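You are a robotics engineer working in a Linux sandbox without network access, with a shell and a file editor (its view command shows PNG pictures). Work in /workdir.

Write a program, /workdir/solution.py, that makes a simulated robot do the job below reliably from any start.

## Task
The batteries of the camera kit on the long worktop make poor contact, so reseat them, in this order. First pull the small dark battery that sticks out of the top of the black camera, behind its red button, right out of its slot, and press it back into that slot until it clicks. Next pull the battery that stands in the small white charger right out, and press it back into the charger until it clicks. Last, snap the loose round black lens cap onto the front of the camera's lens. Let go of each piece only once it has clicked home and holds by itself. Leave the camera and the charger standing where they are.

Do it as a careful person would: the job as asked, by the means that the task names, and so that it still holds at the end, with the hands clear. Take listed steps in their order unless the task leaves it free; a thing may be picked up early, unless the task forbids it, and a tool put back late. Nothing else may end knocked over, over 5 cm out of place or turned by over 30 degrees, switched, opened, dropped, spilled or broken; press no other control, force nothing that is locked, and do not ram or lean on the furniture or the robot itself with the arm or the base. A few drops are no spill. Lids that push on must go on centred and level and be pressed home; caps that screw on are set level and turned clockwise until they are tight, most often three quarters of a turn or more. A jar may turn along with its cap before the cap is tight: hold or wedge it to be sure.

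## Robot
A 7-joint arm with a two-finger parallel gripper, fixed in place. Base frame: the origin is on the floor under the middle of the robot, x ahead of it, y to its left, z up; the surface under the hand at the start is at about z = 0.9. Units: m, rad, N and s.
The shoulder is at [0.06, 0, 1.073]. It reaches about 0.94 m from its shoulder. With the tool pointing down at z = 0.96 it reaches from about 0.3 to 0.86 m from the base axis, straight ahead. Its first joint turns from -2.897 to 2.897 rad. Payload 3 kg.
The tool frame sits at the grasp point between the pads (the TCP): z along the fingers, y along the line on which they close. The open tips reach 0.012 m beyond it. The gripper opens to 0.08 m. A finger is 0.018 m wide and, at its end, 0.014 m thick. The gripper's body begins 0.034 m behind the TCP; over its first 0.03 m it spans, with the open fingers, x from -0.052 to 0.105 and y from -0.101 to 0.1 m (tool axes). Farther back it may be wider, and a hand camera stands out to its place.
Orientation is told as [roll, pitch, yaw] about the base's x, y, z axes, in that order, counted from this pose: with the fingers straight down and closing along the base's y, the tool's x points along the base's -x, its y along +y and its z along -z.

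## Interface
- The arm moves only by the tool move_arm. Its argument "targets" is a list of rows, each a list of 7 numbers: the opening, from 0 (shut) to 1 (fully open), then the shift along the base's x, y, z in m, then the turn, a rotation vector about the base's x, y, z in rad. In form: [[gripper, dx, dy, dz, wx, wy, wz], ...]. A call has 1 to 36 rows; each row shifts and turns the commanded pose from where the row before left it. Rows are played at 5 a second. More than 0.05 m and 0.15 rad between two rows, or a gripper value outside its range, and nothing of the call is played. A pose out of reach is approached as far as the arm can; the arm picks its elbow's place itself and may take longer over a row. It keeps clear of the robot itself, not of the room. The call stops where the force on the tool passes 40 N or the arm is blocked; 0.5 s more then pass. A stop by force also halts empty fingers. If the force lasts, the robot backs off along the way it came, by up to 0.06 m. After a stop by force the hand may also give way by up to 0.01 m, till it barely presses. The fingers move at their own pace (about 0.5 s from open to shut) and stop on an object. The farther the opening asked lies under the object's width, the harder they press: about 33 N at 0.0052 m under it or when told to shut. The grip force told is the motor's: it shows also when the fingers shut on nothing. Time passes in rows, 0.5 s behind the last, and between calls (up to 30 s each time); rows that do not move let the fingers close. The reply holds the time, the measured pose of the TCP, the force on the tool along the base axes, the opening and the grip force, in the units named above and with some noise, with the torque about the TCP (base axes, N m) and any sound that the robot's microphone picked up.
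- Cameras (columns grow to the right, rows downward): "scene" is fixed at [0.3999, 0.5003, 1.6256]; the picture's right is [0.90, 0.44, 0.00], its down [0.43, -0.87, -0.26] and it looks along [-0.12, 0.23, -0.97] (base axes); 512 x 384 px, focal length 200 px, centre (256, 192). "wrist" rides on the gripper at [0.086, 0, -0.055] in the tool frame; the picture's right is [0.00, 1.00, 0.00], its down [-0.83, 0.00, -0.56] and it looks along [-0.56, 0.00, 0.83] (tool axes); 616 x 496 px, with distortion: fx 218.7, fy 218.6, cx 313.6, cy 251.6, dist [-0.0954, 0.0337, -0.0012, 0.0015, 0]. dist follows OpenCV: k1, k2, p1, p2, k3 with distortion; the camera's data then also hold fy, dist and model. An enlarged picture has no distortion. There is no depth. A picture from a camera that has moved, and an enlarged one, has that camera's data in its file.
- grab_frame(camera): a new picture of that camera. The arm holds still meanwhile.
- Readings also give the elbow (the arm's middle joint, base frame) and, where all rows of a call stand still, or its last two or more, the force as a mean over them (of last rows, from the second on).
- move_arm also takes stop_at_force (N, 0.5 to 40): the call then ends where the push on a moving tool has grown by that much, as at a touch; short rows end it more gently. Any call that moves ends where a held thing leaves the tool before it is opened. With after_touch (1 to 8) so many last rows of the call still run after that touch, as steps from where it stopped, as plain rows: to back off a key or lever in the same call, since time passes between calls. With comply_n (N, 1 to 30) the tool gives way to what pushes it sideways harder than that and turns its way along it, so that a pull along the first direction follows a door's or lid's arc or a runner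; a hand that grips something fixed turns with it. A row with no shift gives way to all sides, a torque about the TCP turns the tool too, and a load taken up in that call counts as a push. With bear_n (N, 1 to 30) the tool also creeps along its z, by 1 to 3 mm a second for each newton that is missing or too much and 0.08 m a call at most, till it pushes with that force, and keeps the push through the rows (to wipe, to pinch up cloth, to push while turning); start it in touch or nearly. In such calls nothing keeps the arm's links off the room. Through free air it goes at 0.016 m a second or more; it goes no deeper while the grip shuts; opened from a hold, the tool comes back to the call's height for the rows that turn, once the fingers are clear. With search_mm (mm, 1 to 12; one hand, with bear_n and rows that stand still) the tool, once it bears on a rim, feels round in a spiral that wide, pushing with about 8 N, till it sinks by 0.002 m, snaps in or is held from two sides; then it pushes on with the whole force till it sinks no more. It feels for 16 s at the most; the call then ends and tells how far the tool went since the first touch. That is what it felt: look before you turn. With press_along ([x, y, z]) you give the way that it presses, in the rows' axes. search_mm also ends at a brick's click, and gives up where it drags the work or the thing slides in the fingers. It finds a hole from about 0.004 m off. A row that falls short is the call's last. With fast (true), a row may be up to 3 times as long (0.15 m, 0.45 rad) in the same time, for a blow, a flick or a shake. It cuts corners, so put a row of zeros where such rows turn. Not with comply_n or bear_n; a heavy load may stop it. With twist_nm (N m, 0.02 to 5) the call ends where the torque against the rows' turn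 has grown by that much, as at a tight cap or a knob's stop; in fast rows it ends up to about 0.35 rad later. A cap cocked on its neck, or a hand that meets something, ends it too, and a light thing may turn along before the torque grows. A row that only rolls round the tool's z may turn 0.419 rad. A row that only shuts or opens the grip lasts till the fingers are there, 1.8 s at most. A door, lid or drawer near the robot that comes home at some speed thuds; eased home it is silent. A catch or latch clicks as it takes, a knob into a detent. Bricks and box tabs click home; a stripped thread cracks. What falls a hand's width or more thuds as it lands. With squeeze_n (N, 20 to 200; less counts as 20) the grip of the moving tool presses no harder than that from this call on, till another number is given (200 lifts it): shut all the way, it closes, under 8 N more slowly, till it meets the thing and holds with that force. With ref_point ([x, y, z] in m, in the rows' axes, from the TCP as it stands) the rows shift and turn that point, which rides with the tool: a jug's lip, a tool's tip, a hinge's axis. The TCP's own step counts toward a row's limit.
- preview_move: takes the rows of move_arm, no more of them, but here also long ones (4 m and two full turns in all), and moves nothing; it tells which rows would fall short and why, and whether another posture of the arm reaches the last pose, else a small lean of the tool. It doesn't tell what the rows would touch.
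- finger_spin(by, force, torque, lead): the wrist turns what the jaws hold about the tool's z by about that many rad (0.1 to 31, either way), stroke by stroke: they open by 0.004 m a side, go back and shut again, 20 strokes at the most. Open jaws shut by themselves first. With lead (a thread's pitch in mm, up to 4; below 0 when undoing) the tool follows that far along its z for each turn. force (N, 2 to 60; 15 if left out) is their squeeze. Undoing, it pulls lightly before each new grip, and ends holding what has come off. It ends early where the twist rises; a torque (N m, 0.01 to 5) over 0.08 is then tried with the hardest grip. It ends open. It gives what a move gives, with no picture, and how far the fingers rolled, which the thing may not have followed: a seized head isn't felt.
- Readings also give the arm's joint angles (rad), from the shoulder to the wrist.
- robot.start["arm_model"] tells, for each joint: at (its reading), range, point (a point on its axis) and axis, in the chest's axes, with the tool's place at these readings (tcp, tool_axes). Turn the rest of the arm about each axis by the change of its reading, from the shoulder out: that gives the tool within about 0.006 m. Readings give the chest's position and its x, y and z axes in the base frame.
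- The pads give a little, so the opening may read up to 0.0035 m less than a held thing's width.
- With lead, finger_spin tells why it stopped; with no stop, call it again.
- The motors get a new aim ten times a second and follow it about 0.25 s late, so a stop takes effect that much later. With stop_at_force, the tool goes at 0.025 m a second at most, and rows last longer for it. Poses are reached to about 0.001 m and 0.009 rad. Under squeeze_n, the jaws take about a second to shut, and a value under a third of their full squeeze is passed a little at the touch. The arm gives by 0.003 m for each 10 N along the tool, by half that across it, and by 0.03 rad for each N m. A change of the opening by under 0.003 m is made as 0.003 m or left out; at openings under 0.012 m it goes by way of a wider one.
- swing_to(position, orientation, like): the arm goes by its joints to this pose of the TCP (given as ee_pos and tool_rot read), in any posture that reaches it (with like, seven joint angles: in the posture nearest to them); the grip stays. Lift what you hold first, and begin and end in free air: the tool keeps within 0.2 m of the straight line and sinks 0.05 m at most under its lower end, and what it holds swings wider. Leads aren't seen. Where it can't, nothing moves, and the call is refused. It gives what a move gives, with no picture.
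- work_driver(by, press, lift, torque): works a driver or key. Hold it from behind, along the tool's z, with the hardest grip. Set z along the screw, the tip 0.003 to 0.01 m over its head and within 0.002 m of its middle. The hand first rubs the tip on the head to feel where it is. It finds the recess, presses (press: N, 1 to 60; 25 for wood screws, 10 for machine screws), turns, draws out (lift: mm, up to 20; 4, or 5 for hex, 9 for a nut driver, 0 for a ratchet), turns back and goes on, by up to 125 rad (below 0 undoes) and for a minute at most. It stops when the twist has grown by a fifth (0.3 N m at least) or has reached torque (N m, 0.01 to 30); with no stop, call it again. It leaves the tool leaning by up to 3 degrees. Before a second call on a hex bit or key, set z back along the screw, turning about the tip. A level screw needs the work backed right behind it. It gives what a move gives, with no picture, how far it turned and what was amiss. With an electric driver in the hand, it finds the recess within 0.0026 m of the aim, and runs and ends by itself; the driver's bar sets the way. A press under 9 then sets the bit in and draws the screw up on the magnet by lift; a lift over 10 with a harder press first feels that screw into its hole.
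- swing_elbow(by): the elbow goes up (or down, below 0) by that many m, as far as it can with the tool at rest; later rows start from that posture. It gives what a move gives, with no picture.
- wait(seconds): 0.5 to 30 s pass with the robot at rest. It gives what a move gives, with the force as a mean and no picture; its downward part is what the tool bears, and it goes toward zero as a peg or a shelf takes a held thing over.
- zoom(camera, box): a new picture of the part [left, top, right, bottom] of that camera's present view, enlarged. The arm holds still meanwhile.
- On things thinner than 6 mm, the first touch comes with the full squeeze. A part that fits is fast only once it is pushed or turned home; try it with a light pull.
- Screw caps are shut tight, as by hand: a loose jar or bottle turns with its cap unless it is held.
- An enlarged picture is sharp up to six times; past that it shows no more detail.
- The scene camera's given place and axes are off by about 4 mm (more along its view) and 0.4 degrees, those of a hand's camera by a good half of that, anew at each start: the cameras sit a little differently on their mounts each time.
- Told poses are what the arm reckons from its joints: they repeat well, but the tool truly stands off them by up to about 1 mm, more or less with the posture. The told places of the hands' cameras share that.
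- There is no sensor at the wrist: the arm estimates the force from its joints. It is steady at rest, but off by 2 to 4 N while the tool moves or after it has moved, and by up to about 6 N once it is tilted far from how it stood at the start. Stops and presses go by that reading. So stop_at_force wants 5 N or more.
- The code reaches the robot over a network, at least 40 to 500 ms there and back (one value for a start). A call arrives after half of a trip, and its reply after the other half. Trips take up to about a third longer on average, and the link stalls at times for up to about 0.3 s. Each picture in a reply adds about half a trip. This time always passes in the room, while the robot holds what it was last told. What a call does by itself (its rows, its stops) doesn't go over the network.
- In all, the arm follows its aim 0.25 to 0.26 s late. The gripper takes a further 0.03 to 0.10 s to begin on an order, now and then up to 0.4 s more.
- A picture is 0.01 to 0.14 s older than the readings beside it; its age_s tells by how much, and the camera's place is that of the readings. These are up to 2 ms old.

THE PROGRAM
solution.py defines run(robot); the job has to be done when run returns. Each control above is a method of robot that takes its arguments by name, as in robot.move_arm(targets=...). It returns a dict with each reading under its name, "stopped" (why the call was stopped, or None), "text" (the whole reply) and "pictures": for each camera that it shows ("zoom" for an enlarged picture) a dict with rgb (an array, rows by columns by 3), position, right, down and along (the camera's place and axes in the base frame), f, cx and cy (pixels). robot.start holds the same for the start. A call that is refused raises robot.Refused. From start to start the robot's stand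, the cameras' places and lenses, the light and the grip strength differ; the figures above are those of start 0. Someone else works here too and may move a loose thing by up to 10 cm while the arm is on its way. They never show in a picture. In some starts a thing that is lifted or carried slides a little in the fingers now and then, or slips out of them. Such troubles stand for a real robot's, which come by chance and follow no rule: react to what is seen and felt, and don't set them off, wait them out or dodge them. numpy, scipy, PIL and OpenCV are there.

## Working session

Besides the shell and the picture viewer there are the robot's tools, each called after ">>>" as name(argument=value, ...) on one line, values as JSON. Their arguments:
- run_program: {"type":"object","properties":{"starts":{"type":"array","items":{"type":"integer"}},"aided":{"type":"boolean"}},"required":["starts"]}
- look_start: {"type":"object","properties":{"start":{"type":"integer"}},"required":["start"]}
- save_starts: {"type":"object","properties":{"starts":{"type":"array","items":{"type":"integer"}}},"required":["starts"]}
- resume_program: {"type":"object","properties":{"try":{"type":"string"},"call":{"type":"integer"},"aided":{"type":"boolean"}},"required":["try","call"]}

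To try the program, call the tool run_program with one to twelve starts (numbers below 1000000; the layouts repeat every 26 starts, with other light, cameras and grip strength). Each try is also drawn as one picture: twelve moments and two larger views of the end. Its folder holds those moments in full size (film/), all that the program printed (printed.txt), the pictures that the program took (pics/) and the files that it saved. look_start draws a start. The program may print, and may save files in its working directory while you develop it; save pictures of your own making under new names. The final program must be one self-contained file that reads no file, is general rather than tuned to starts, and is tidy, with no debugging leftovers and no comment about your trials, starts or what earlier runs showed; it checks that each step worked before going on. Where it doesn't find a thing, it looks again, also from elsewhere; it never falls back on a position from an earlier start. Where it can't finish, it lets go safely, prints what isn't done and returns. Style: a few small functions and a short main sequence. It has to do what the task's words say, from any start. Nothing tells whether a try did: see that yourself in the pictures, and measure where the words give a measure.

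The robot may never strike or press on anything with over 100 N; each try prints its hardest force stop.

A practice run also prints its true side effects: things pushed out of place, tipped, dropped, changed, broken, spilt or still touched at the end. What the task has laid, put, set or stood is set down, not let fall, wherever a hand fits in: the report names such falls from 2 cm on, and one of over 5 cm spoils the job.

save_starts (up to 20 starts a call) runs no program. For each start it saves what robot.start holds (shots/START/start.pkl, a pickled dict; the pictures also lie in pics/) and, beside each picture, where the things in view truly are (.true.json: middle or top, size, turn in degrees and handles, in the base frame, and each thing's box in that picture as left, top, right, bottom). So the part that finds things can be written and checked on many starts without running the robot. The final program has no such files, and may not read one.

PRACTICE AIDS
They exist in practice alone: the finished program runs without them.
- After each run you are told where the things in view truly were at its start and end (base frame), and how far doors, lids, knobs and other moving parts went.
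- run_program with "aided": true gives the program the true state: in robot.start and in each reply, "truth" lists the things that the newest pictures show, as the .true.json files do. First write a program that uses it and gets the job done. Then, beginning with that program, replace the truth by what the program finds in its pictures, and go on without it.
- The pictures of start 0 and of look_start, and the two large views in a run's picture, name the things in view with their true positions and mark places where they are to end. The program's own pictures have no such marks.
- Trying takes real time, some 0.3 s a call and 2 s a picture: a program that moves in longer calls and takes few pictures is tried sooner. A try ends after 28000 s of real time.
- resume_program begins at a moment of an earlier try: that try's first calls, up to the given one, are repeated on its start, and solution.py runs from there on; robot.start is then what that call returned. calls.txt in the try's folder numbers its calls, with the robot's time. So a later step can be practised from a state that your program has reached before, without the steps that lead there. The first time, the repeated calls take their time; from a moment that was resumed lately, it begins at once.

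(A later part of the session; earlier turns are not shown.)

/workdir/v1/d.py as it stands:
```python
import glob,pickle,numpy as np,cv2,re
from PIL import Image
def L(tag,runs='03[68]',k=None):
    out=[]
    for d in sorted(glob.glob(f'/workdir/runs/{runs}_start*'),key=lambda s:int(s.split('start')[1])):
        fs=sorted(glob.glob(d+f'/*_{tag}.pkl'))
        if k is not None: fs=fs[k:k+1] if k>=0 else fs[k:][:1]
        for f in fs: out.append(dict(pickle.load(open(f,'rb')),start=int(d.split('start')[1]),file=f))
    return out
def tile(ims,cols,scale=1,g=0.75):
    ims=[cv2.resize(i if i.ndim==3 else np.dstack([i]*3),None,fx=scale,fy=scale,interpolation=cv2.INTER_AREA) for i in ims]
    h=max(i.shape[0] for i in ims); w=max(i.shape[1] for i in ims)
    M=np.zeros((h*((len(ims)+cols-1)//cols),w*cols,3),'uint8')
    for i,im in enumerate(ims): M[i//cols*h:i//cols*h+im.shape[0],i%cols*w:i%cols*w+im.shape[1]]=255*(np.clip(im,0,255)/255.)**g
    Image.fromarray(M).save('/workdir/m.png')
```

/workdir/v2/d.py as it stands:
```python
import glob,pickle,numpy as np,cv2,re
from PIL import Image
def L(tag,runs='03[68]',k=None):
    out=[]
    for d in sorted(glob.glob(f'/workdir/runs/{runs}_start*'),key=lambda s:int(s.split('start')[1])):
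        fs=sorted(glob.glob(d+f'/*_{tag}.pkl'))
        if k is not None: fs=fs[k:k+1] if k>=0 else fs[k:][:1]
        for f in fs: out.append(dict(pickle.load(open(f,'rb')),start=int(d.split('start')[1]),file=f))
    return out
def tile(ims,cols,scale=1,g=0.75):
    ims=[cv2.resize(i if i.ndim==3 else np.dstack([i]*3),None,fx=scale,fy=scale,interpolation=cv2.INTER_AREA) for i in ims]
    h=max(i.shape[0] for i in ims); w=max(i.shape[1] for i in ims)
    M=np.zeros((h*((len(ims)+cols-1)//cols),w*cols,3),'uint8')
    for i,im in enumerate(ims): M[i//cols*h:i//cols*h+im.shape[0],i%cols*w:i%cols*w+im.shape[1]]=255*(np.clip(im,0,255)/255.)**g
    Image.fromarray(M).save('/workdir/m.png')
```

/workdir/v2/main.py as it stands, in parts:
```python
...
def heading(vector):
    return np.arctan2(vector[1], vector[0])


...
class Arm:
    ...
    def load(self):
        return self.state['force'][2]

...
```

>>> run_program(starts=[0,15], aided=true)

```text
start 0: the program ran to its end; ended at 121 s after 96 calls; force stops 0; side effects: none; picture: runs/042_start0/film.png
truly, at the start (base frame, m): camera middle [0.36, 0.626, 0.948], turned 0.0 degrees; battery charger middle [0.15, 0.676, 0.921], turned 0.0 degrees; lens focus ring middle [0.362, 0.582, 0.937], turned to 0.0 degrees (shut 0.0, open 90.0); shutter button middle [0.308, 0.599, 0.973], slid to -0.0 (shut 0.0, open 0.002); camera power button middle [0.308, 0.622, 0.973], slid to -0.0 (shut 0.0, open 0.002); camera battery middle [0.311, 0.649, 0.962], turned 0.0 degrees; mode dial middle [0.404, 0.637, 0.978], turned to 0.0 degrees (shut 0.0, open 200.0); spare battery middle [0.15, 0.682, 0.947], turned 0.0 degrees
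truly, at the end (base frame, m): camera middle [0.358, 0.631, 0.948], turned 5.0 degrees; battery charger middle [0.15, 0.676, 0.921], turned 0.0 degrees; lens focus ring middle [0.364, 0.587, 0.937], turned to 0.5 degrees (shut 0.0, open 90.0); shutter button middle [0.309, 0.6, 0.973], slid to -0.0 (shut 0.0, open 0.002); lens cap middle [0.366, 0.565, 0.937], turned -175.0 degrees; camera power button middle [0.307, 0.622, 0.973], slid to -0.0 (shut 0.0, open 0.002); mode dial middle [0.401, 0.645, 0.978], turned to 0.0 degrees (shut 0.0, open 200.0); camera battery middle [0.308, 0.651, 0.963], turned 5.0 degrees; spare battery middle [0.15, 0.683, 0.948], turned 0.0 degrees; teaspoon middle [0.63, 0.56, 0.907], turned 10.0 degrees; battery charger cord middle [0.169, 0.85, 0.935]
truly, parts that move: lens focus ring turns from 0 (shut) to 90 (open) degrees: 0 at the start, 0 to 0.6 on the way, 0.5 at the end; shutter button slides from 0 (shut) to 2 (open) mm: -0 at the start, -0 to -0 on the way, -0 at the end; camera power button slides from 0 (shut) to 2 (open) mm: -0 at the start, -0 to -0 on the way, -0 at the end; mode dial turns from 0 (shut) to 200 (open) degrees: 0 at the start, 0 to 0 on the way, 0 at the end; kettle lid turns from 0 (shut) to 82 (open) degrees: -0 at the start, -0 to -0 on the way, -0 at the end; kettle switch turns from 0 (shut) to 14 (open) degrees: 0 at the start, 0 to 0 on the way, 0 at the end

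start 15: the program ran to its end; ended at 141 s after 91 calls; force stops 0; side effects: none; picture: runs/042_start15/film.png
truly, at the start (base frame, m): camera middle [0.31, 0.676, 0.948], turned 0.0 degrees; battery charger middle [0.1, 0.726, 0.921], turned 0.0 degrees; lens focus ring middle [0.312, 0.632, 0.937], turned to 0.0 degrees (shut 0.0, open 90.0); spare battery middle [0.1, 0.732, 0.947], turned 0.0 degrees; tea towel middle [-0.202, 0.74, 0.903], its own corners [[-0.316, 0.573, 0.901], [-0.311, 0.575, 0.903], [-0.312, 0.582, 0.904], [-0.312, 0.586, 0.906]], 27% lying open
truly, at the end (base frame, m): camera middle [0.312, 0.68, 0.948], turned 1.0 degrees; battery charger middle [0.1, 0.726, 0.921], turned 0.0 degrees; lens focus ring middle [0.315, 0.636, 0.937], turned to 0.0 degrees (shut 0.0, open 90.0); shutter button middle [0.261, 0.652, 0.973], slid to -0.0 (shut 0.0, open 0.002); lens cap middle [0.315, 0.614, 0.937], turned -179.0 degrees; camera power button middle [0.26, 0.675, 0.973], slid to -0.0 (shut 0.0, open 0.002); mode dial middle [0.356, 0.692, 0.978], turned to 0.0 degrees (shut 0.0, open 200.0); camera battery middle [0.263, 0.703, 0.963], turned 1.0 degrees; spare battery middle [0.1, 0.732, 0.948], turned 0.0 degrees; top drawer middle [0.368, 0.528, 0.769], slid to 0.0 (shut 0.0, open 0.475); teaspoon middle [0.58, 0.61, 0.907], turned 10.0 degrees; battery charger cord middle [0.119, 0.9, 0.935]
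truly, parts that move: lens focus ring turns from 0 (shut) to 90 (open) degrees: 0 at the start, 0 to 0.1 on the way, 0 at the end; shutter button slides from 0 (shut) to 2 (open) mm: -0 at the start, -0 to -0 on the way, -0 at the end; camera power button slides from 0 (shut) to 2 (open) mm: -0 at the start, -0 to -0 on the way, -0 at the end; mode dial turns from 0 (shut) to 200 (open) degrees: 0 at the start, 0 to 0 on the way, 0 at the end; top drawer slides from 0 (shut) to 475 (open) mm: 0 at the start, 0 to 0 on the way, 0 at the end; second drawer slides from 0 (shut) to 475 (open) mm: 0 at the start, 0 to 0 on the way, 0 at the end; kettle lid turns from 0 (shut) to 82 (open) degrees: -0 at the start, -0 to -0 on the way, -0 at the end; kettle switch turns from 0 (shut) to 14 (open) degrees: 0 at the start, 0 to 0 on the way, 0 at the end
```

```bash
cd /workdir/runs; tail -n 60 042*/log.txt | cut -c1-220
```

```text
==> 042_start0/log.txt <==
11s #5 survey 1.1 [0.3, 0.2, 0.1, -1.8, 0.3, 0.2] err[ 0.6 -0.5]/0.2
11s #5 examine camera [307.2, 621.3, 975.3] True
12s #6 hover [0.0, 0.0, 0.0] err[ 0.6 -0.5]/0.2
18s #6 seat [-0.5, 0.1, 0.0] F -0.5
21s #8 [grip_battery:pop] lifted [-0.0, -0.2, 0.0] False 0.0292
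23s #8 out [-0.1, 0.0, 52.2] 0.0292
30s #8 enter [0.3, 0.3, 0.1] 0.0292
34s #8 [press_home:snap] press 10.0 F 15.5 True
38s #8 released True
44s #10 examine charger [143.5, 672.7, 918.0] True
45s #11 hover [0.0, -0.2, 0.0] err[ 0.5 -0.5]/0.2
53s #11 seat [0.1, 0.4, -0.0] F -0.9
58s #12 [lever:pop] lever -0.05 False
59s #13 lifted [-0.5, -0.3, 0.0] False 0.0294
61s #13 out [-0.4, -0.3, 51.4] 0.0294
66s #13 enter [0.1, 0.6, 0.9] 0.0294
71s #13 [press_home:snap] press 10.0 F 14.9 True
75s #13 released True
80s #14 lens 3 -0.4 err[ 0.9 -1.2]/0.2
88s #16 examine lens cap [551.0, 450.8, 906.3] True
95s #16 capgrip [0.9, -1.5, 0.3] 0.0572
105s #17 inhand [1.5, -0.9, -2.5]
105s #17 stroke [-0.8, 44.1, -1.4]
106s #17 tap False [0.0, 11.4, -0.7] [0.5, -2.7, -1.4]
109s #18 lens 3 -0.2 err[ 0.  -0.9]/0.5
113s #19 inhand [1.9, -0.8, -2.5]
113s #19 stroke [-0.4, 44.5, -1.4]
114s #19 [tap_on:snap] tap True [0.6, 11.5, -0.4] [1.1, -1.0, -2.3]
120s #20 on [-0.2, -0.0, -0.6] True
121s #20 DONE

==> 042_start15/log.txt <==
18s #6 survey 1.1 [0.3, 2.1, -0.8, -1.9, -0.3, -0.3] err[-0.6  0.9]/0.1
18s #6 examine camera [257.1, 669.4, 975.3] True
21s #7 hover [0.1, -0.2, 0.0] err[-0.5  0.6]/0.1
28s #7 seat [-0.5, 0.5, 0.2] F 1.5
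34s #8 [lever:pop] lever -0.05 False
35s #9 lifted [0.2, 0.6, 0.0] False 0.0292
37s #9 out [-0.3, -0.8, 52.2] 0.0292
45s #9 enter [-0.6, 0.2, 1.1] 0.0292
49s #9 [press_home:snap] press 8.0 F 13.3 True
54s #9 released True
60s #11 examine charger [93.0, 724.9, 918.0] True
62s #12 hover [0.1, -0.3, 0.0] err[-0.7  0.4]/0.1
72s #12 seat [-0.7, -0.5, 0.3] F 0.9
78s #13 [lever:pop] lever -0.05 False
79s #14 lifted [-0.3, -0.1, 0.0] False 0.0296
81s #14 out [0.2, 0.1, 51.9] 0.0296
88s #14 enter [0.6, 0.2, 1.0] 0.0296
92s #14 [press_home:snap] press 8.0 F 13.0 True
97s #14 released True
103s #15 lens 3 0.1 err[-0.7  1.3]/0.2
112s #17 examine lens cap [499.4, 501.8, 906.3] True
120s #17 capgrip [0.6, -0.5, -0.1] 0.0575
131s #18 inhand [2.2, -0.3, -0.0]
131s #18 stroke [-0.7, 46.4, -1.1]
132s #18 [tap_on:snap] tap True [-0.1, 10.8, -0.6] [-0.5, -1.9, -0.1]
139s #19 on [-0.1, 0.0, -0.5] True
141s #19 DONE
```

>>> run_program(starts=[16,17,18,19,20,21,22,23,24,25])

```text
start 16: the program ran to its end; ended at 143 s after 107 calls; force stops 0; side effects: none; picture: runs/043_start16/film.png
truly, at the start (base frame, m): camera middle [0.676, -0.36, 0.948], turned -90.0 degrees; battery charger middle [0.726, -0.15, 0.921], turned -90.0 degrees; lens focus ring middle [0.632, -0.362, 0.937], turned to 0.0 degrees (shut 0.0, open 90.0); mode dial middle [0.687, -0.404, 0.978], turned to 0.0 degrees (shut 0.0, open 200.0); camera battery middle [0.699, -0.311, 0.962], turned -90.0 degrees
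truly, at the end (base frame, m): camera middle [0.676, -0.363, 0.948], turned -90.0 degrees; battery charger middle [0.726, -0.151, 0.921], turned -90.0 degrees; lens focus ring middle [0.632, -0.365, 0.937], turned to 0.4 degrees (shut 0.0, open 90.0); shutter button middle [0.649, -0.311, 0.973], slid to -0.0 (shut 0.0, open 0.002); lens cap middle [0.61, -0.364, 0.937], turned 90.0 degrees; camera power button middle [0.672, -0.311, 0.973], slid to -0.0 (shut 0.0, open 0.002); mode dial middle [0.687, -0.407, 0.978], turned to 0.0 degrees (shut 0.0, open 200.0); camera battery middle [0.7, -0.314, 0.963], turned -90.0 degrees; spare battery middle [0.733, -0.151, 0.948], turned -90.0 degrees; teaspoon middle [0.61, -0.63, 0.907], turned -80.0 degrees; battery charger cord middle [0.9, -0.169, 0.935]
truly, parts that move: lens focus ring turns from 0 (shut) to 90 (open) degrees: 0 at the start, 0 to 0.4 on the way, 0.4 at the end; mode dial turns from 0 (shut) to 200 (open) degrees: 0 at the start, 0 to 0 on the way, 0 at the end; shutter button slides from 0 (shut) to 2 (open) mm: -0 at the start, -0 to -0 on the way, -0 at the end; camera power button slides from 0 (shut) to 2 (open) mm: -0 at the start, -0 to -0 on the way, -0 at the end; top drawer slides from 0 (shut) to 475 (open) mm: 0 at the start, 0 to 0 on the way, 0 at the end; second drawer slides from 0 (shut) to 475 (open) mm: 0 at the start, 0 to 0 on the way, 0 at the end; kettle lid turns from 0 (shut) to 82 (open) degrees: -0 at the start, -0 to -0 on the way, -0 at the end; kettle switch turns from 0 (shut) to 14 (open) degrees: 0 at the start, 0 to 0 on the way, 0 at the end

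start 17: the program ran to its end; ended at 120 s after 102 calls; force stops 0; side effects: none; picture: runs/043_start17/film.png
truly, at the start (base frame, m): camera middle [0.31, 0.726, 0.948], turned 0.0 degrees; battery charger middle [0.1, 0.776, 0.921], turned 0.0 degrees; lens focus ring middle [0.312, 0.682, 0.937], turned to 0.0 degrees (shut 0.0, open 90.0)
truly, at the end (base frame, m): camera middle [0.311, 0.727, 0.948], turned 4.0 degrees; battery charger middle [0.099, 0.776, 0.921], turned 0.0 degrees; lens focus ring middle [0.316, 0.684, 0.937], turned to 0.7 degrees (shut 0.0, open 90.0); shutter button middle [0.261, 0.697, 0.973], slid to -0.0 (shut 0.0, open 0.002); lens cap middle [0.318, 0.662, 0.937], turned -176.0 degrees; camera power button middle [0.26, 0.72, 0.973], slid to -0.0 (shut 0.0, open 0.002); mode dial middle [0.355, 0.741, 0.978], turned to 0.0 degrees (shut 0.0, open 200.0); camera battery middle [0.261, 0.748, 0.963], turned 4.0 degrees; spare battery middle [0.099, 0.783, 0.948], turned 0.0 degrees; teaspoon middle [0.58, 0.66, 0.907], turned 10.0 degrees; battery charger cord middle [0.119, 0.95, 0.935]
truly, parts that move: lens focus ring turns from 0 (shut) to 90 (open) degrees: 0 at the start, 0 to 0.9 on the way, 0.7 at the end; mode dial turns from 0 (shut) to 200 (open) degrees: 0 at the start, 0 to 0 on the way, 0 at the end; camera power button slides from 0 (shut) to 2 (open) mm: -0 at the start, -0 to -0 on the way, -0 at the end; shutter button slides from 0 (shut) to 2 (open) mm: -0 at the start, -0 to -0 on the way, -0 at the end; top drawer slides from 0 (shut) to 475 (open) mm: 0 at the start, 0 to 0 on the way, 0 at the end; second drawer slides from 0 (shut) to 475 (open) mm: 0 at the start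, 0 to 0 on the way, 0 at the end; kettle lid turns from 0 (shut) to 82 (open) degrees: -0 at the start, -0 to -0 on the way, -0 at the end; kettle switch turns from 0 (shut) to 14 (open) degrees: 0 at the start, 0 to 0 on the way, 0 at the end

start 18: the program ran to its end; ended at 114 s after 86 calls; force stops 0; side effects: none; picture: runs/043_start18/film.png
truly, at the start (base frame, m): camera middle [0.31, 0.676, 0.948], turned 0.0 degrees; battery charger middle [0.1, 0.726, 0.921], turned 0.0 degrees; lens focus ring middle [0.312, 0.632, 0.937], turned to 0.0 degrees (shut 0.0, open 90.0); spare battery middle [0.1, 0.732, 0.947], turned 0.0 degrees; tea towel middle [-0.202, 0.74, 0.903], its own corners [[-0.316, 0.573, 0.901], [-0.311, 0.575, 0.903], [-0.312, 0.582, 0.904], [-0.312, 0.586, 0.906]], 27% lying open
truly, at the end (base frame, m): camera middle [0.311, 0.679, 0.948], turned 1.0 degrees; battery charger middle [0.1, 0.726, 0.921], turned 0.0 degrees; lens focus ring middle [0.313, 0.635, 0.937], turned to 0.4 degrees (shut 0.0, open 90.0); shutter button middle [0.259, 0.651, 0.973], slid to -0.0 (shut 0.0, open 0.002); lens cap middle [0.313, 0.613, 0.937], turned -179.0 degrees; camera power button middle [0.259, 0.674, 0.973], slid to -0.0 (shut 0.0, open 0.002); mode dial middle [0.355, 0.69, 0.978], turned to 0.0 degrees (shut 0.0, open 200.0); camera battery middle [0.261, 0.702, 0.963], turned 0.0 degrees; spare battery middle [0.1, 0.732, 0.948], turned 0.0 degrees; teaspoon middle [0.58, 0.61, 0.907], turned 10.0 degrees; battery charger cord middle [0.118, 0.9, 0.935]
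truly, parts that move: lens focus ring turns from 0 (shut) to 90 (open) degrees: 0 at the start, 0 to 0.6 on the way, 0.4 at the end; shutter button slides from 0 (shut) to 2 (open) mm: -0 at the start, -0 to -0 on the way, -0 at the end; camera power button slides from 0 (shut) to 2 (open) mm: -0 at the start, -0 to -0 on the way, -0 at the end; mode dial turns from 0 (shut) to 200 (open) degrees: 0 at the start, 0 to 0 on the way, 0 at the end; kettle lid turns from 0 (shut) to 82 (open) degrees: -0 at the start, -0 to -0 on the way, -0 at the end; kettle switch turns from 0 (shut) to 14 (open) degrees: 0 at the start, 0 to 0 on the way, 0 at the end

start 19: the program ran to its end; ended at 128 s after 95 calls; force stops 0; side effects: none; picture: runs/043_start19/film.png
truly, at the start (base frame, m): camera middle [0.31, 0.726, 0.948], turned 0.0 degrees; battery charger middle [0.1, 0.776, 0.921], turned 0.0 degrees; lens focus ring middle [0.312, 0.682, 0.937], turned to 0.0 degrees (shut 0.0, open 90.0)
truly, at the end (base frame, m): camera middle [0.312, 0.728, 0.948], turned 0.0 degrees; battery charger middle [0.1, 0.776, 0.921], turned 0.0 degrees; lens focus ring middle [0.314, 0.684, 0.937], turned to 0.0 degrees (shut 0.0, open 90.0); lens cap middle [0.315, 0.605, 0.905], turned 0.0 degrees; shutter button middle [0.26, 0.701, 0.973], slid to -0.0 (shut 0.0, open 0.002); mode dial middle [0.356, 0.739, 0.978], turned to 0.0 degrees (shut 0.0, open 200.0); top drawer middle [0.368, 0.578, 0.769], slid to 0.0 (shut 0.0, open 0.475); teaspoon middle [0.58, 0.66, 0.907], turned 10.0 degrees; second drawer middle [0.368, 0.578, 0.628], slid to 0.0 (shut 0.0, open 0.475)
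truly, parts that move: lens focus ring turns from 0 (shut) to 90 (open) degrees: 0 at the start, 0 to 0 on the way, 0 at the end; mode dial turns from 0 (shut) to 200 (open) degrees: 0 at the start, 0 to 0 on the way, 0 at the end; camera power button slides from 0 (shut) to 2 (open) mm: -0 at the start, -0 to -0 on the way, -0 at the end; shutter button slides from 0 (shut) to 2 (open) mm: -0 at the start, -0 to -0 on the way, -0 at the end; top drawer slides from 0 (shut) to 475 (open) mm: 0 at the start, 0 to 0 on the way, 0 at the end; second drawer slides from 0 (shut) to 475 (open) mm: 0 at the start, 0 to 0 on the way, 0 at the end; kettle lid turns from 0 (shut) to 82 (open) degrees: -0 at the start, -0 to -0 on the way, -0 at the end; kettle switch turns from 0 (shut) to 14 (open) degrees: 0 at the start, 0 to 0 on the way, 0 at the end
Stopped: row 1 steps farther than a row can; nothing moved. Not done: fit the lens cap.

start 20: the program ran to its end; ended at 28 s after 23 calls; force stops 0; side effects: none; picture: runs/043_start20/film.png
truly, at the start (base frame, m): camera middle [0.31, 0.676, 0.948], turned 0.0 degrees; battery charger middle [0.1, 0.726, 0.921], turned 0.0 degrees; lens focus ring middle [0.312, 0.632, 0.937], turned to 0.0 degrees (shut 0.0, open 90.0); tea towel middle [-0.202, 0.74, 0.903], its own corners [[-0.316, 0.573, 0.901], [-0.311, 0.575, 0.903], [-0.312, 0.582, 0.904], [-0.312, 0.586, 0.906]], 27% lying open; spare battery middle [0.1, 0.732, 0.947], turned 0.0 degrees
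truly, at the end (base frame, m): camera middle [0.31, 0.676, 0.948], turned 0.0 degrees; battery charger middle [0.1, 0.726, 0.921], turned 0.0 degrees; lens focus ring middle [0.312, 0.632, 0.937], turned to 0.0 degrees (shut 0.0, open 90.0); tea towel middle [-0.202, 0.74, 0.903], its own corners [[-0.316, 0.573, 0.901], [-0.311, 0.575, 0.903], [-0.312, 0.582, 0.904], [-0.312, 0.586, 0.906]], 27% lying open; spare battery middle [0.1, 0.732, 0.947], turned 0.0 degrees
truly, parts that move: lens focus ring turns from 0 (shut) to 90 (open) degrees: 0 at the start, 0 to 0 on the way, 0 at the end; shutter button slides from 0 (shut) to 2 (open) mm: -0 at the start, -0 to -0 on the way, -0 at the end; camera power button slides from 0 (shut) to 2 (open) mm: -0 at the start, -0 to -0 on the way, -0 at the end; mode dial turns from 0 (shut) to 200 (open) degrees: 0 at the start, 0 to 0 on the way, 0 at the end
Stopped: the camera was not found. Not done: reseat the camera battery, reseat the charger battery, fit the lens cap.

start 21: the program ran to its end; ended at 132 s after 111 calls; force stops 0; side effects: none; picture: runs/043_start21/film.png
truly, at the start (base frame, m): camera middle [0.31, 0.676, 0.948], turned 0.0 degrees; battery charger middle [0.1, 0.726, 0.921], turned 0.0 degrees; lens focus ring middle [0.312, 0.632, 0.937], turned to 0.0 degrees (shut 0.0, open 90.0)
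truly, at the end (base frame, m): camera middle [0.309, 0.679, 0.948], turned 8.0 degrees; battery charger middle [0.1, 0.726, 0.921], turned 0.0 degrees; lens focus ring middle [0.318, 0.636, 0.937], turned to 0.5 degrees (shut 0.0, open 90.0); shutter button middle [0.262, 0.645, 0.973], slid to -0.0 (shut 0.0, open 0.002); lens cap middle [0.321, 0.614, 0.937], turned -172.0 degrees; camera power button middle [0.258, 0.668, 0.973], slid to -0.0 (shut 0.0, open 0.002); mode dial middle [0.351, 0.696, 0.978], turned to 0.0 degrees (shut 0.0, open 200.0); camera battery middle [0.258, 0.696, 0.963], turned 8.0 degrees; spare battery middle [0.1, 0.732, 0.948], turned 0.0 degrees; top drawer middle [0.368, 0.528, 0.769], slid to 0.0 (shut 0.0, open 0.475); teaspoon middle [0.58, 0.61, 0.907], turned 10.0 degrees; battery charger cord middle [0.119, 0.9, 0.935]
truly, parts that move: lens focus ring turns from 0 (shut) to 90 (open) degrees: 0 at the start, 0 to 0.6 on the way, 0.5 at the end; mode dial turns from 0 (shut) to 200 (open) degrees: 0 at the start, 0 to 0 on the way, 0 at the end; camera power button slides from 0 (shut) to 2 (open) mm: -0 at the start, -0 to -0 on the way, -0 at the end; shutter button slides from 0 (shut) to 2 (open) mm: -0 at the start, -0 to -0 on the way, -0 at the end; top drawer slides from 0 (shut) to 475 (open) mm: 0 at the start, 0 to 0 on the way, 0 at the end; second drawer slides from 0 (shut) to 475 (open) mm: 0 at the start, 0 to 0 on the way, 0 at the end; kettle lid turns from 0 (shut) to 82 (open) degrees: -0 at the start, -0 to -0 on the way, -0 at the end; kettle switch turns from 0 (shut) to 14 (open) degrees: 0 at the start, 0 to 0 on the way, 0 at the end

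start 22: the program ran to its end; ended at 134 s after 113 calls; force stops 0; side effects: none; picture: runs/043_start22/film.png
truly, at the start (base frame, m): camera middle [0.31, 0.676, 0.948], turned 0.0 degrees; battery charger middle [0.1, 0.726, 0.921], turned 0.0 degrees; lens focus ring middle [0.312, 0.632, 0.937], turned to 0.0 degrees (shut 0.0, open 90.0); shutter button middle [0.258, 0.649, 0.973], slid to -0.0 (shut 0.0, open 0.002); camera battery middle [0.261, 0.699, 0.962], turned 0.0 degrees; spare battery middle [0.1, 0.732, 0.947], turned 0.0 degrees; mode dial middle [0.354, 0.687, 0.978], turned to 0.0 degrees (shut 0.0, open 200.0)
truly, at the end (base frame, m): camera middle [0.314, 0.675, 0.948], turned 6.0 degrees; battery charger middle [0.1, 0.727, 0.921], turned 0.0 degrees; lens focus ring middle [0.32, 0.631, 0.937], turned to 1.2 degrees (shut 0.0, open 90.0); shutter button middle [0.265, 0.643, 0.973], slid to -0.0 (shut 0.0, open 0.002); lens cap middle [0.322, 0.61, 0.937], turned -174.0 degrees; camera power button middle [0.262, 0.665, 0.973], slid to -0.0 (shut 0.0, open 0.002); mode dial middle [0.356, 0.69, 0.978], turned to 0.0 degrees (shut 0.0, open 200.0); camera battery middle [0.262, 0.693, 0.963], turned 7.0 degrees; spare battery middle [0.1, 0.734, 0.948], turned 0.0 degrees; top drawer middle [0.368, 0.528, 0.769], slid to 0.0 (shut 0.0, open 0.475); teaspoon middle [0.58, 0.61, 0.907], turned 10.0 degrees; battery charger cord middle [0.118, 0.9, 0.935]
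truly, parts that move: lens focus ring turns from 0 (shut) to 90 (open) degrees: 0 at the start, 0 to 1.3 on the way, 1.2 at the end; shutter button slides from 0 (shut) to 2 (open) mm: -0 at the start, -0 to -0 on the way, -0 at the end; mode dial turns from 0 (shut) to 200 (open) degrees: 0 at the start, 0 to 0 on the way, 0 at the end; camera power button slides from 0 (shut) to 2 (open) mm: -0 at the start, -0 to -0 on the way, -0 at the end; top drawer slides from 0 (shut) to 475 (open) mm: 0 at the start, 0 to 0 on the way, 0 at the end; second drawer slides from 0 (shut) to 475 (open) mm: 0 at the start, 0 to 0 on the way, 0 at the end; kettle lid turns from 0 (shut) to 82 (open) degrees: -0 at the start, -0 to -0 on the way, -0 at the end; third drawer slides from 0 (shut) to 475 (open) mm: 0 at the start, 0 to 0 on the way, 0 at the end

start 23: the program ran to its end; ended at 181 s after 135 calls; force stops 0; side effects: none; picture: runs/043_start23/film.png
truly, at the start (base frame, m): camera middle [0.31, 0.676, 0.948], turned 0.0 degrees; battery charger middle [0.1, 0.726, 0.921], turned 0.0 degrees; lens focus ring middle [0.312, 0.632, 0.937], turned to 0.0 degrees (shut 0.0, open 90.0); shutter button middle [0.258, 0.649, 0.973], slid to -0.0 (shut 0.0, open 0.002); camera power button middle [0.258, 0.672, 0.973], slid to -0.0 (shut 0.0, open 0.002); mode dial middle [0.354, 0.687, 0.978], turned to 0.0 degrees (shut 0.0, open 200.0); camera battery middle [0.261, 0.699, 0.962], turned 0.0 degrees; lens cap middle [0.5, 0.5, 0.905], turned 0.0 degrees
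truly, at the end (base frame, m): camera middle [0.306, 0.674, 0.948], turned 5.0 degrees; battery charger middle [0.1, 0.726, 0.921], turned 0.0 degrees; lens focus ring middle [0.312, 0.63, 0.937], turned to 1.0 degrees (shut 0.0, open 90.0); shutter button middle [0.257, 0.643, 0.973], slid to -0.0 (shut 0.0, open 0.002); lens cap middle [0.314, 0.608, 0.937], turned -175.0 degrees; camera power button middle [0.255, 0.665, 0.973], slid to -0.0 (shut 0.0, open 0.002); mode dial middle [0.349, 0.688, 0.978], turned to 0.0 degrees (shut 0.0, open 200.0); camera battery middle [0.256, 0.694, 0.963], turned 5.0 degrees; spare battery middle [0.101, 0.732, 0.948], turned 0.0 degrees; top drawer middle [0.368, 0.528, 0.769], slid to 0.0 (shut 0.0, open 0.475); teaspoon middle [0.58, 0.61, 0.907], turned 10.0 degrees; battery charger cord middle [0.119, 0.9, 0.935]
truly, parts that move: lens focus ring turns from 0 (shut) to 90 (open) degrees: 0 at the start, 0 to 1.2 on the way, 1 at the end; shutter button slides from 0 (shut) to 2 (open) mm: -0 at the start, -0 to -0 on the way, -0 at the end; camera power button slides from 0 (shut) to 2 (open) mm: -0 at the start, -0 to -0 on the way, -0 at the end; mode dial turns from 0 (shut) to 200 (open) degrees: 0 at the start, 0 to 0 on the way, 0 at the end; top drawer slides from 0 (shut) to 475 (open) mm: 0 at the start, 0 to 0 on the way, 0 at the end; second drawer slides from 0 (shut) to 475 (open) mm: 0 at the start, 0 to 0 on the way, 0 at the end; kettle lid turns from 0 (shut) to 82 (open) degrees: -0 at the start, -0 to -0 on the way, -0 at the end; kettle switch turns from 0 (shut) to 14 (open) degrees: 0 at the start, 0 to 0 on the way, 0 at the end

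start 24: the program ran to its end; ended at 127 s after 93 calls; force stops 0; side effects: none; picture: runs/043_start24/film.png
truly, at the start (base frame, m): camera middle [0.31, 0.676, 0.948], turned 0.0 degrees; battery charger middle [0.1, 0.726, 0.921], turned 0.0 degrees; lens focus ring middle [0.312, 0.632, 0.937], turned to 0.0 degrees (shut 0.0, open 90.0); shutter button middle [0.258, 0.649, 0.973], slid to -0.0 (shut 0.0, open 0.002); camera power button middle [0.258, 0.672, 0.973], slid to -0.0 (shut 0.0, open 0.002); camera battery middle [0.261, 0.699, 0.962], turned 0.0 degrees; mode dial middle [0.354, 0.687, 0.978], turned to 0.0 degrees (shut 0.0, open 200.0); spare battery middle [0.1, 0.732, 0.947], turned 0.0 degrees; lens cap middle [0.5, 0.5, 0.905], turned 0.0 degrees
truly, at the end (base frame, m): camera middle [0.312, 0.676, 0.948], turned -1.0 degrees; battery charger middle [0.1, 0.726, 0.921], turned 0.0 degrees; lens focus ring middle [0.313, 0.632, 0.937], turned to 0.5 degrees (shut 0.0, open 90.0); shutter button middle [0.26, 0.651, 0.973], slid to -0.0 (shut 0.0, open 0.002); lens cap middle [0.313, 0.611, 0.937], turned 179.0 degrees; camera power button middle [0.26, 0.674, 0.973], slid to -0.0 (shut 0.0, open 0.002); mode dial middle [0.357, 0.686, 0.978], turned to 0.0 degrees (shut 0.0, open 200.0); camera battery middle [0.264, 0.701, 0.963], turned -1.0 degrees; spare battery middle [0.1, 0.732, 0.948], turned 0.0 degrees; top drawer middle [0.368, 0.528, 0.769], slid to 0.0 (shut 0.0, open 0.475); teaspoon middle [0.58, 0.61, 0.907], turned 10.0 degrees; battery charger cord middle [0.119, 0.9, 0.935]
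truly, parts that move: lens focus ring turns from 0 (shut) to 90 (open) degrees: 0 at the start, 0 to 0.5 on the way, 0.5 at the end; shutter button slides from 0 (shut) to 2 (open) mm: -0 at the start, -0 to -0 on the way, -0 at the end; camera power button slides from 0 (shut) to 2 (open) mm: -0 at the start, -0 to -0 on the way, -0 at the end; mode dial turns from 0 (shut) to 200 (open) degrees: 0 at the start, 0 to 0 on the way, 0 at the end; top drawer slides from 0 (shut) to 475 (open) mm: 0 at the start, 0 to 0 on the way, 0 at the end; second drawer slides from 0 (shut) to 475 (open) mm: 0 at the start, 0 to 0 on the way, 0 at the end; kettle lid turns from 0 (shut) to 82 (open) degrees: -0 at the start, -0 to -0 on the way, -0 at the end; third drawer slides from 0 (shut) to 475 (open) mm: 0 at the start, 0 to 0 on the way, 0 at the end

start 25: the program ran to its end; ended at 159 s after 112 calls; force stops 0; side effects: none; picture: runs/043_start25/film.png
truly, at the start (base frame, m): camera middle [0.31, 0.676, 0.948], turned 0.0 degrees; battery charger middle [0.1, 0.726, 0.921], turned 0.0 degrees; lens focus ring middle [0.312, 0.632, 0.937], turned to 0.0 degrees (shut 0.0, open 90.0); lens cap middle [0.5, 0.5, 0.905], turned 0.0 degrees; shutter button middle [0.258, 0.649, 0.973], slid to -0.0 (shut 0.0, open 0.002); mode dial middle [0.354, 0.687, 0.978], turned to 0.0 degrees (shut 0.0, open 200.0); camera power button middle [0.258, 0.672, 0.973], slid to -0.0 (shut 0.0, open 0.002)
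truly, at the end (base frame, m): camera middle [0.313, 0.677, 0.948], turned 4.0 degrees; battery charger middle [0.101, 0.727, 0.921], turned 0.0 degrees; lens focus ring middle [0.318, 0.633, 0.937], turned to 0.4 degrees (shut 0.0, open 90.0); shutter button middle [0.263, 0.646, 0.973], slid to -0.0 (shut 0.0, open 0.002); lens cap middle [0.32, 0.611, 0.937], turned -176.0 degrees; camera power button middle [0.261, 0.669, 0.973], slid to -0.0 (shut 0.0, open 0.002); mode dial middle [0.356, 0.691, 0.978], turned to 0.0 degrees (shut 0.0, open 200.0); camera battery middle [0.262, 0.697, 0.963], turned 4.0 degrees; spare battery middle [0.101, 0.733, 0.948], turned 0.0 degrees; top drawer middle [0.368, 0.528, 0.769], slid to 0.0 (shut 0.0, open 0.475); teaspoon middle [0.58, 0.61, 0.907], turned 10.0 degrees; battery charger cord middle [0.119, 0.9, 0.935]
truly, parts that move: lens focus ring turns from 0 (shut) to 90 (open) degrees: 0 at the start, 0 to 0.5 on the way, 0.4 at the end; shutter button slides from 0 (shut) to 2 (open) mm: -0 at the start, -0 to -0 on the way, -0 at the end; mode dial turns from 0 (shut) to 200 (open) degrees: 0 at the start, 0 to 0 on the way, 0 at the end; camera power button slides from 0 (shut) to 2 (open) mm: -0 at the start, -0 to -0 on the way, -0 at the end; top drawer slides from 0 (shut) to 475 (open) mm: 0 at the start, 0 to 0 on the way, 0 at the end; second drawer slides from 0 (shut) to 475 (open) mm: 0 at the start, 0 to 0 on the way, 0 at the end; kettle lid turns from 0 (shut) to 82 (open) degrees: -0 at the start, -0 to -0 on the way, -0 at the end; third drawer slides from 0 (shut) to 475 (open) mm: 0 at the start, 0 to 0 on the way, 0 at the end
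```

```bash
cd /workdir/runs; cat 043_start19/log.txt | tail -n 12 | cut -c1-250; echo; cat 043_start20/log.txt; ls 043_start20 043_start19 | tr '\n' ' '; echo; for s in 16 17 18 21 22 23 24 25; do echo "== $s"; grep -vE 'examine.*True|hover|survey|released True| lens 3|capgrip|stroke|DONE' 043_start$s/log.txt | cut -d' ' -f3- | tr -d ',' | tr '\n' ';' | cut -c1-1500; echo; done
```

```text
75s #14 [lever:pop] lever -0.05 False
76s #15 lifted [0.1, -0.0, 0.0] False 0.0302
78s #15 out [0.5, -0.5, 52.1] 0.0295
83s #15 enter [-0.4, 0.2, 6.9] 0.0295
88s #15 [press_home:snap] press 10.0 F 14.6 True
92s #15 released True
96s #16 lens 3 -0.3 
105s #18 examine lens cap [501.0, 549.3, 906.3] True
112s #18 capgrip [0.8, -1.1, 0.5] 0.0574
120s #19 [fit_cap:out of reach, approached as far as the arm can: ro] [tap_on:out of reach, approached as far as the arm can: ro] inhand [-0.0, 0.5, 0.4]
120s #19 stroke [1.6, 49.1, 0.1]
120s #19 FAILED row 1 steps farther than a row can; nothing moved

6s #3 examine camera [254.9, 676.2, 975.3] False
12s #6 [look_for:out of reach, approached as far as the arm can: ro] examine camera [255.8, 671.9, 975.3] False
16s #8 [look_for:out of reach, approached as far as the arm can: ro] examine camera [253.0, 675.0, 975.3] False
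20s #10 examine camera [258.2, 667.4, 975.3] False
24s #12 examine camera [254.0, 675.9, 975.3] False
24s #12 FAILED the camera was not found
043_start19: 001_look_for.pkl 002_look_for.pkl 003_examine.pkl 004_survey_camera.pkl 005_survey_camera.pkl 006_survey_camera.pkl 007_watch.pkl 008_watch.pkl 009_watch.pkl 010_watch.pkl 011_look_for.pkl 012_examine.pkl 013_watch.pkl 014_watch.pkl 015_watch.pkl 016_aim_at_lens.pkl 017_look_for.pkl 018_examine.pkl 019_cap_in_hand.pkl calls.txt film film.png log.txt pics printed.txt solution.py  043_start20: 001_look_for.pkl 002_look_for.pkl 003_examine.pkl 004_look_for.pkl 005_look_for.pkl 006_examine.pkl 007_look_for.pkl 008_examine.pkl 009_look_for.pkl 010_examine.pkl 011_look_for.pkl 012_examine.pkl calls.txt film film.png log.txt pics printed.txt solution.py 
== 16
seat [-0.0 -0.1 1.3] F 1.9;[lever:pop] lever -0.11 False;lifted [-2.4 0.5 0.0] False 0.0293;seat [-0.6 0.1 0.3] F 1.4;lifted [-0.0 0.1 0.0] False 0.0295;out [-0.6 0.0 51.8] 0.0295;enter [0.5 0.4 -0.2] 0.0295;[press_home:snap] press 14.0 F 21.5 True;seat [0.3 0.4 -0.0] F 1.4;[lever:pop] lever -0.05 False;lifted [-0.2 0.1 0.0] False 0.0297;out [-0.4 -0.1 52.0] 0.0297;enter [-0.3 0.7 1.3] 0.0297;[press_home:snap] press 8.0 F 13.0 True;inhand [0.0 -1.7 0.2];[tap_on:snap] tap True [1.8 11.4 -0.6] [0.9 -1.0 -1.0];on [0.3 0.0 0.1] True;

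== 17
examine camera [257.8 721.4 975.3] False;seat [-1.3 -0.2 0.2] F 1.8;[lever:pop] lever -0.05 False;lifted [0.1 -0.0 0.0] False 0.0292;out [-0.3 -0.7 51.4] 0.0292;enter [-0.4 0.5 1.1] 0.0292;[press_home:snap] press 10.0 F 15.0 True;seat [0.2 -0.2 0.1] F 0.3;[lever:pop] lever -0.05 False;lifted [-0.4 0.1 0.0] False 0.0295;out [0.4 0.2 51.4] 0.0295;enter [-0.2 0.3 1.0] 0.0295;[press_home:snap] press 10.0 F 14.3 True;inhand [1.7 -0.1 -0.1];tap False [1.1 11.2 0.4] [0.2 0.0 -0.9];inhand [1.3 0.3 -0.3];[tap_on:snap] tap True [-0.1 11.7 0.2] [0.8 -0.7 1.7];on [0.0 -0.0 0.7] True;

== 18
seat [-0.3 0.4 0.0] F 1.3;[grip_battery:pop] lifted [-0.1 -0.1 0.0] False 0.029;out [-0.4 -0.7 51.5] 0.029;enter [-0.1 0.4 2.7] 0.029;[press_home:snap] press 8.0 F 13.4 True;seat [-0.0 0.2 -0.2] F 2.2;[grip_battery:pop] lifted [-0.1 -0.3 0.0] False 0.0294;out [-0.4 -0.2 52.4] 0.0294;enter [0.6 0.0 0.0] 0.0294;[press_home:snap] press 10.0 F 14.7 True;inhand [0.1 0.8 0.1];[tap_on:snap] tap True [-1.3 12.8 0.2] [-1.5 -0.3 -1.2];on [-1.2 -0.0 -0.1] True;

== 21
examine camera [250.3 671.8 975.3] False;seat [-0.3 0.1 0.1] F 3.3;[lever:pop] lever -0.05 False;lifted [-0.0 0.9 0.0] False 0.0292;out [0.5 0.2 52.1] 0.0292;enter [0.2 0.4 0.8] 0.0292;[press_home:snap] press 12.0 F 20.5 True;seat [-0.5 -0.3 0.2] F 2.6;[lever:pop] lever -0.05 False;lifted [0.1 -0.0 0.0] False 0.0296;out [0.2 0.0 51.8] 0.0296;enter [0.0 0.4 1.1] 0.0296;[press_home:snap] press 10.0 F 16.1 True;inhand [1.8 1.0 -0.8];tap False [1.2 11.2 -1.0] [-0.3 -3.3 2.5];inhand [1.8 1.0 -0.6];tap False [-0.2 11.5 0.4] [3.1 -2.4 -0.8];inhand [1.7 1.2 -0.4];[tap_on:snap] tap True [0.1 11.7 -0.4] [2.9 -1.5 -2.4];on [-0.0 0.0 -0.8] True;

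== 22
seat [-1.0 0.0 1.0] F 1.4;[lever:pop] lever -0.11 False;lifted [-0.0 -3.1 0.0] False 0.029;seat [-0.5 -0.2 -0.1] F 1.0;lifted [0.1 -0.0 0.0] False 0.029;out [-0.5 0.1 51.6] 0.029;enter [-0.3 0.2 0.1] 0.029;[press_home:snap] press 10.0 F 15.9 True;seat [-0.4 -0.0 -0.1] F 1.0;[lever:pop] lever -0.05 False;lifted [0.0 1.3 0.0] False 0.0295;out [0.4 0.4 51.9] 0.0295;enter [0.1 0.2 0.9] 0.0295;[press_home:snap] press 8.0 F 13.5 True;inhand [1.0 0.4 0.2];tap False [0.8 12.8 -0.7] [-2.2 -5.3 0.8];inhand [1.2 0.4 0.9];[tap_on:snap] tap True [1.2 11.3 -0.3] [-1.2 -5.6 3.8];on [1.3 -0.0 -0.5] True;

== 23
examine camera [257.4 673.1 975.3] False;seat [-1.0 1.1 0.7] F 0.1;[lever:pop] lever -0.11 False;lifted [-0.3 -2.5 0.0] False 0.0294;seat [-0.7 0.8 0.1] F -0.3;lifted [-0.2 0.0 0.0] False 0.0294;out [-0.8 -0.1 51.8] 0.0294;enter [-0.1 0.2 0.1] 0.0294;[press_home:snap] press 10.0 F 14.1 True;seat [-0.2 -0.1 -0.1] F 0.1;[lever:pop] lever -0.05 False;lifted [0.0 -0.0 0.0] False 0.0298;out [-0.1 -0.5 52.0] 0.0298;enter [0.1 0.3 1.0] 0.0298;[press_home:snap] press 10.0 F 14.8 True;inhand [1.8 -1.2 0.6];[tap_on:snap] tap True [-0.1 10.7 -0.4] [0.4 -2.1 -0.5];inhand [1.5 -0.8 0.8];tap False [-0.3 11.0 -0.8] [0.1 -2.6 -0.2];inhand [1.8 -0.5 0.4];tap False [-1.2 11.5 -0.6] [0.9 -4.6 -2.0];inhand [1.9 -0.7 0.6];[tap_on:snap] tap True [0.5 12.2 -0.1] [3.5 -3.2 -3.3];on [0.5 -0.0 -0.2] True;

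== 24
seat [-1.0 0.6 -0.2] F 0.0;[lever:pop] lever -0.05 False;lifted [-0.3 1.5 0.0] False 0.029;out [-0.1 -0.1 52.2] 0.029;enter [1.0 0.2 36.5] 0.029;arrow [-0.4 -2.5 4.0];enter [0.3 -2.4 7.8] 0.029;[press_home:snap] press 10.0 F 14.9 True;seat [-0.1 0.2 -0.2] F 0.9;[grip_battery:pop] lifted [-0.3 0.0 0.0] False 0.0296;out [0.6 -0.3 52.0] 0.0296;enter [0.3 -0.0 -0.1] 0.0296;[press_home:snap] press 10.0 F 14.6 True;inhand [0.4 0.0 0.3];[tap_on:snap] tap True [0.6 10.5 0.0] [-0.5 0.8 -0.6];on [0.5 0.0 0.1] True;

== 25
examine camera [257.9 670.9 975.3] False;seat [-0.7 0.0 1.0] F -1.3;[lever:pop] lever -0.05 False;lifted [-0.1 -0.3 0.0] False 0.0291;out [-0.6 -0.5 52.0] 0.0291;enter [0.2 -0.4 29.4] 0.0291;arrow [0.4 0.4 4.0];enter [1.1 0.6 1.1] 0.0291;[press_home:snap] press 10.0 F 15.4 True;seat [0.8 0.0 0.8] F 0.8;[lever:pop] lever -0.05 False;lifted [0.1 -0.4 0.0] False 0.0294;out [-0.3 -0.1 51.9] 0.0294;enter [0.1 -0.5 15.4] 0.0294;arrow [-0.6 1.6 4.0];enter [-0.1 1.6 0.9] 0.0294;[press_home:snap] press 10.0 F 14.4 True;inhand [1.6 0.2 -0.3];tap False [-1.1 11.6 0.3] [0.3 -2.6 -5.2];inhand [0.4 0.1 -0.2];[tap_on:snap] tap True [-0.3 11.1 -1.3] [-0.5 -3.1 -3.7];on [0.2 -0.0 -0.3] True;
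```

```bash
cd /workdir/v2; python -c "
from d import *
import glob
fs=sorted(glob.glob('/workdir/runs/043_start20/*.pkl'))[:6]+sorted(glob.glob('/workdir/runs/043_start19/*.pkl'))[-2:]
print([f.split('/')[-1] for f in fs])
tile([pickle.load(open(f,'rb'))['rgb'] for f in fs],4,0.7)
"
```

```text
['001_look_for.pkl', '002_look_for.pkl', '003_examine.pkl', '004_look_for.pkl', '005_look_for.pkl', '006_examine.pkl', '018_examine.pkl', '019_cap_in_hand.pkl']
```

View /workdir/m.png

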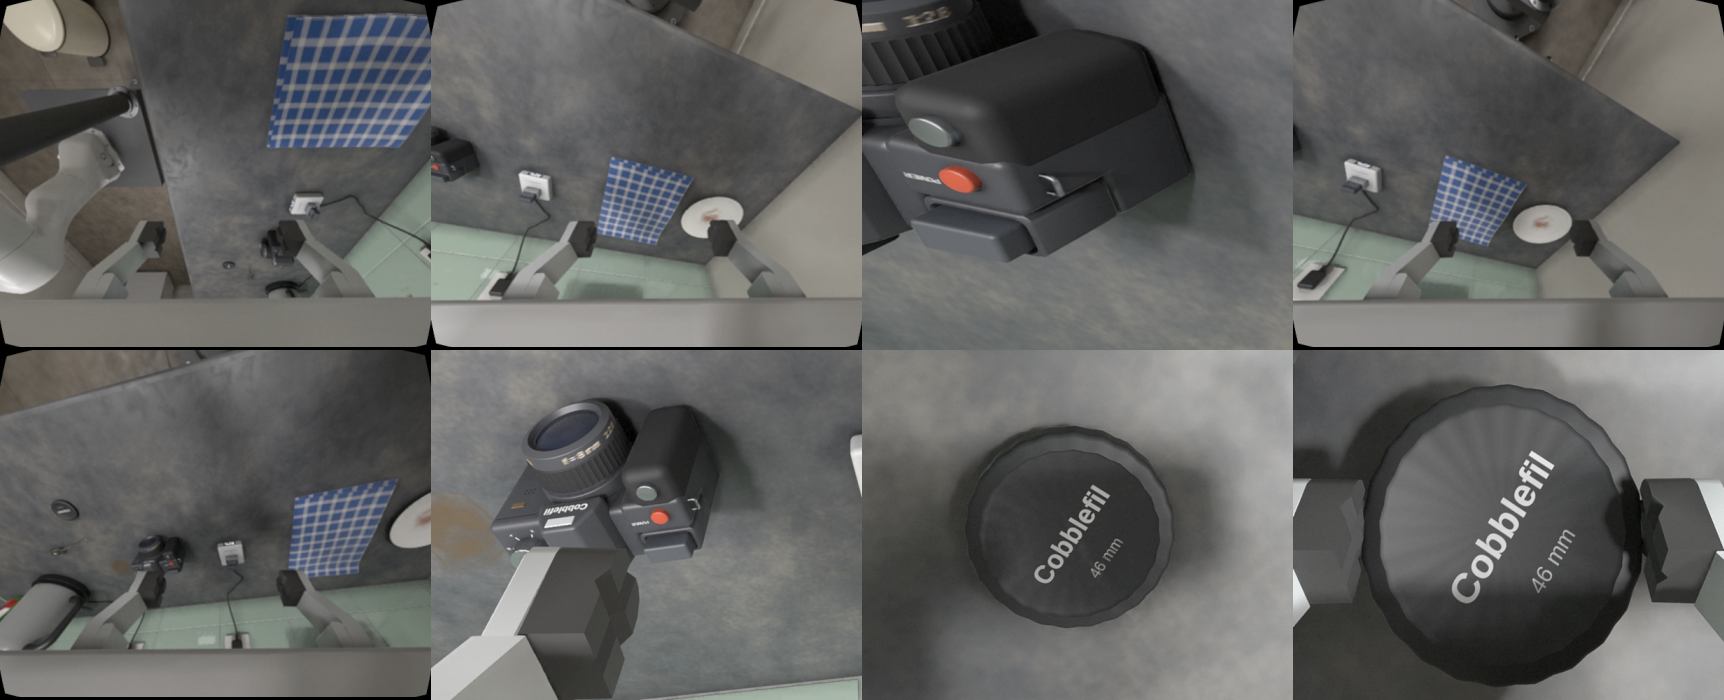

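```bash
cd /workdir/runs; tail -n 14 043_start19/calls.txt | cut -c1-260; echo; head -n 12 043_start20/calls.txt | cut -c1-260; cd ../v2; python - <<'E'
import pickle,numpy as np
from main import *
for s in range(26):
    st=pickle.load(open(f'/workdir/shots/{s}/start.pkl','rb')); p=np.array(st['ee_pos'])
    print(s,np.round([np.hypot(*p[:2]),np.degrees(heading(p)),p[2]],2),np.round(st['tool_rot'],2)[2],end=' | ')
p=pickle.load(open('/workdir/runs/043_start19/019_cap_in_hand.pkl','rb')); print(p['p'],np.degrees(heading(p['R'][:,1]))-90,np.degrees(np.arctan2(p['R'][2,0],-p['R'][2,2])))
E
```

```text
81 107.1 s move_arm
82 108.3 s move_arm
83 110.3 s move_arm
84 111.9 s move_arm
85 113.4 s move_arm
86 114.9 s move_arm
87 115.8 s move_arm
88 118.1 s move_arm
89 120.0 s move_arm
90 120.1 s zoom
91 123.5 s move_arm
92 125.7 s move_arm
93 126.8 s move_arm
94 127.7 s move_arm

1 0.1 s grab_frame
2 1.3 s move_arm
3 1.6 s grab_frame
4 6.2 s move_arm
5 6.5 s grab_frame
6 6.9 s zoom
7 9.3 s move_arm
8 9.6 s grab_frame
9 12.1 s move_arm
10 12.3 s grab_frame
11 12.7 s zoom
12 15.9 s move_arm
0 [ 0.47 57.92  1.25] 0.0 | 1 [  0.49 -44.1    1.18] -0.0 | 2 [ 0.42 77.88  1.2 ] 0.0 | 3 [ 0.52 55.95  1.22] 0.0 | 4 [  0.49 104.99   1.21] 0.0 | 5 [  0.38 -41.19   1.18] 0.0 | 6 [ 0.38 82.5   1.22] 0.0 | 7 [ 0.51 85.93  1.19] 0.0 | 8 [ 0.52 68.2   1.26] 0.0 | 9 [ 0.37 -5.4   1.24] 0.0 | 10 [ 0.49 30.36  1.18] 0.0 | 11 [ 0.46 82.88  1.19] 0.0 | 12 [ 0.5  61.8   1.18] -0.0 | 13 [  0.51 -67.89   1.27] 0.0 | 14 [ 0.4  89.86  1.21] 0.0 | 15 [ 0.46 94.33  1.2 ] 0.0 | 16 [  0.49 -33.82   1.28] -0.0 | 17 [ 0.41 56.9   1.27] 0.0 | 18 [ 0.48 98.23  1.18] -0.0 | 19 [  0.44 100.7    1.2 ] -0.0 | 20 [  0.48 108.01   1.2 ] 0.0 | 21 [ 0.38 95.7   1.22] 0.0 | 22 [ 0.5  76.36  1.23] 0.0 | 23 [ 0.51 56.    1.24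] 0.0 | 24 [ 0.48 68.12  1.19] 0.0 | 25 [ 0.54 43.14  1.27] 0.0 | [0.3133 0.6033 0.9415] -147.19285756910847 37.47143980155584
```

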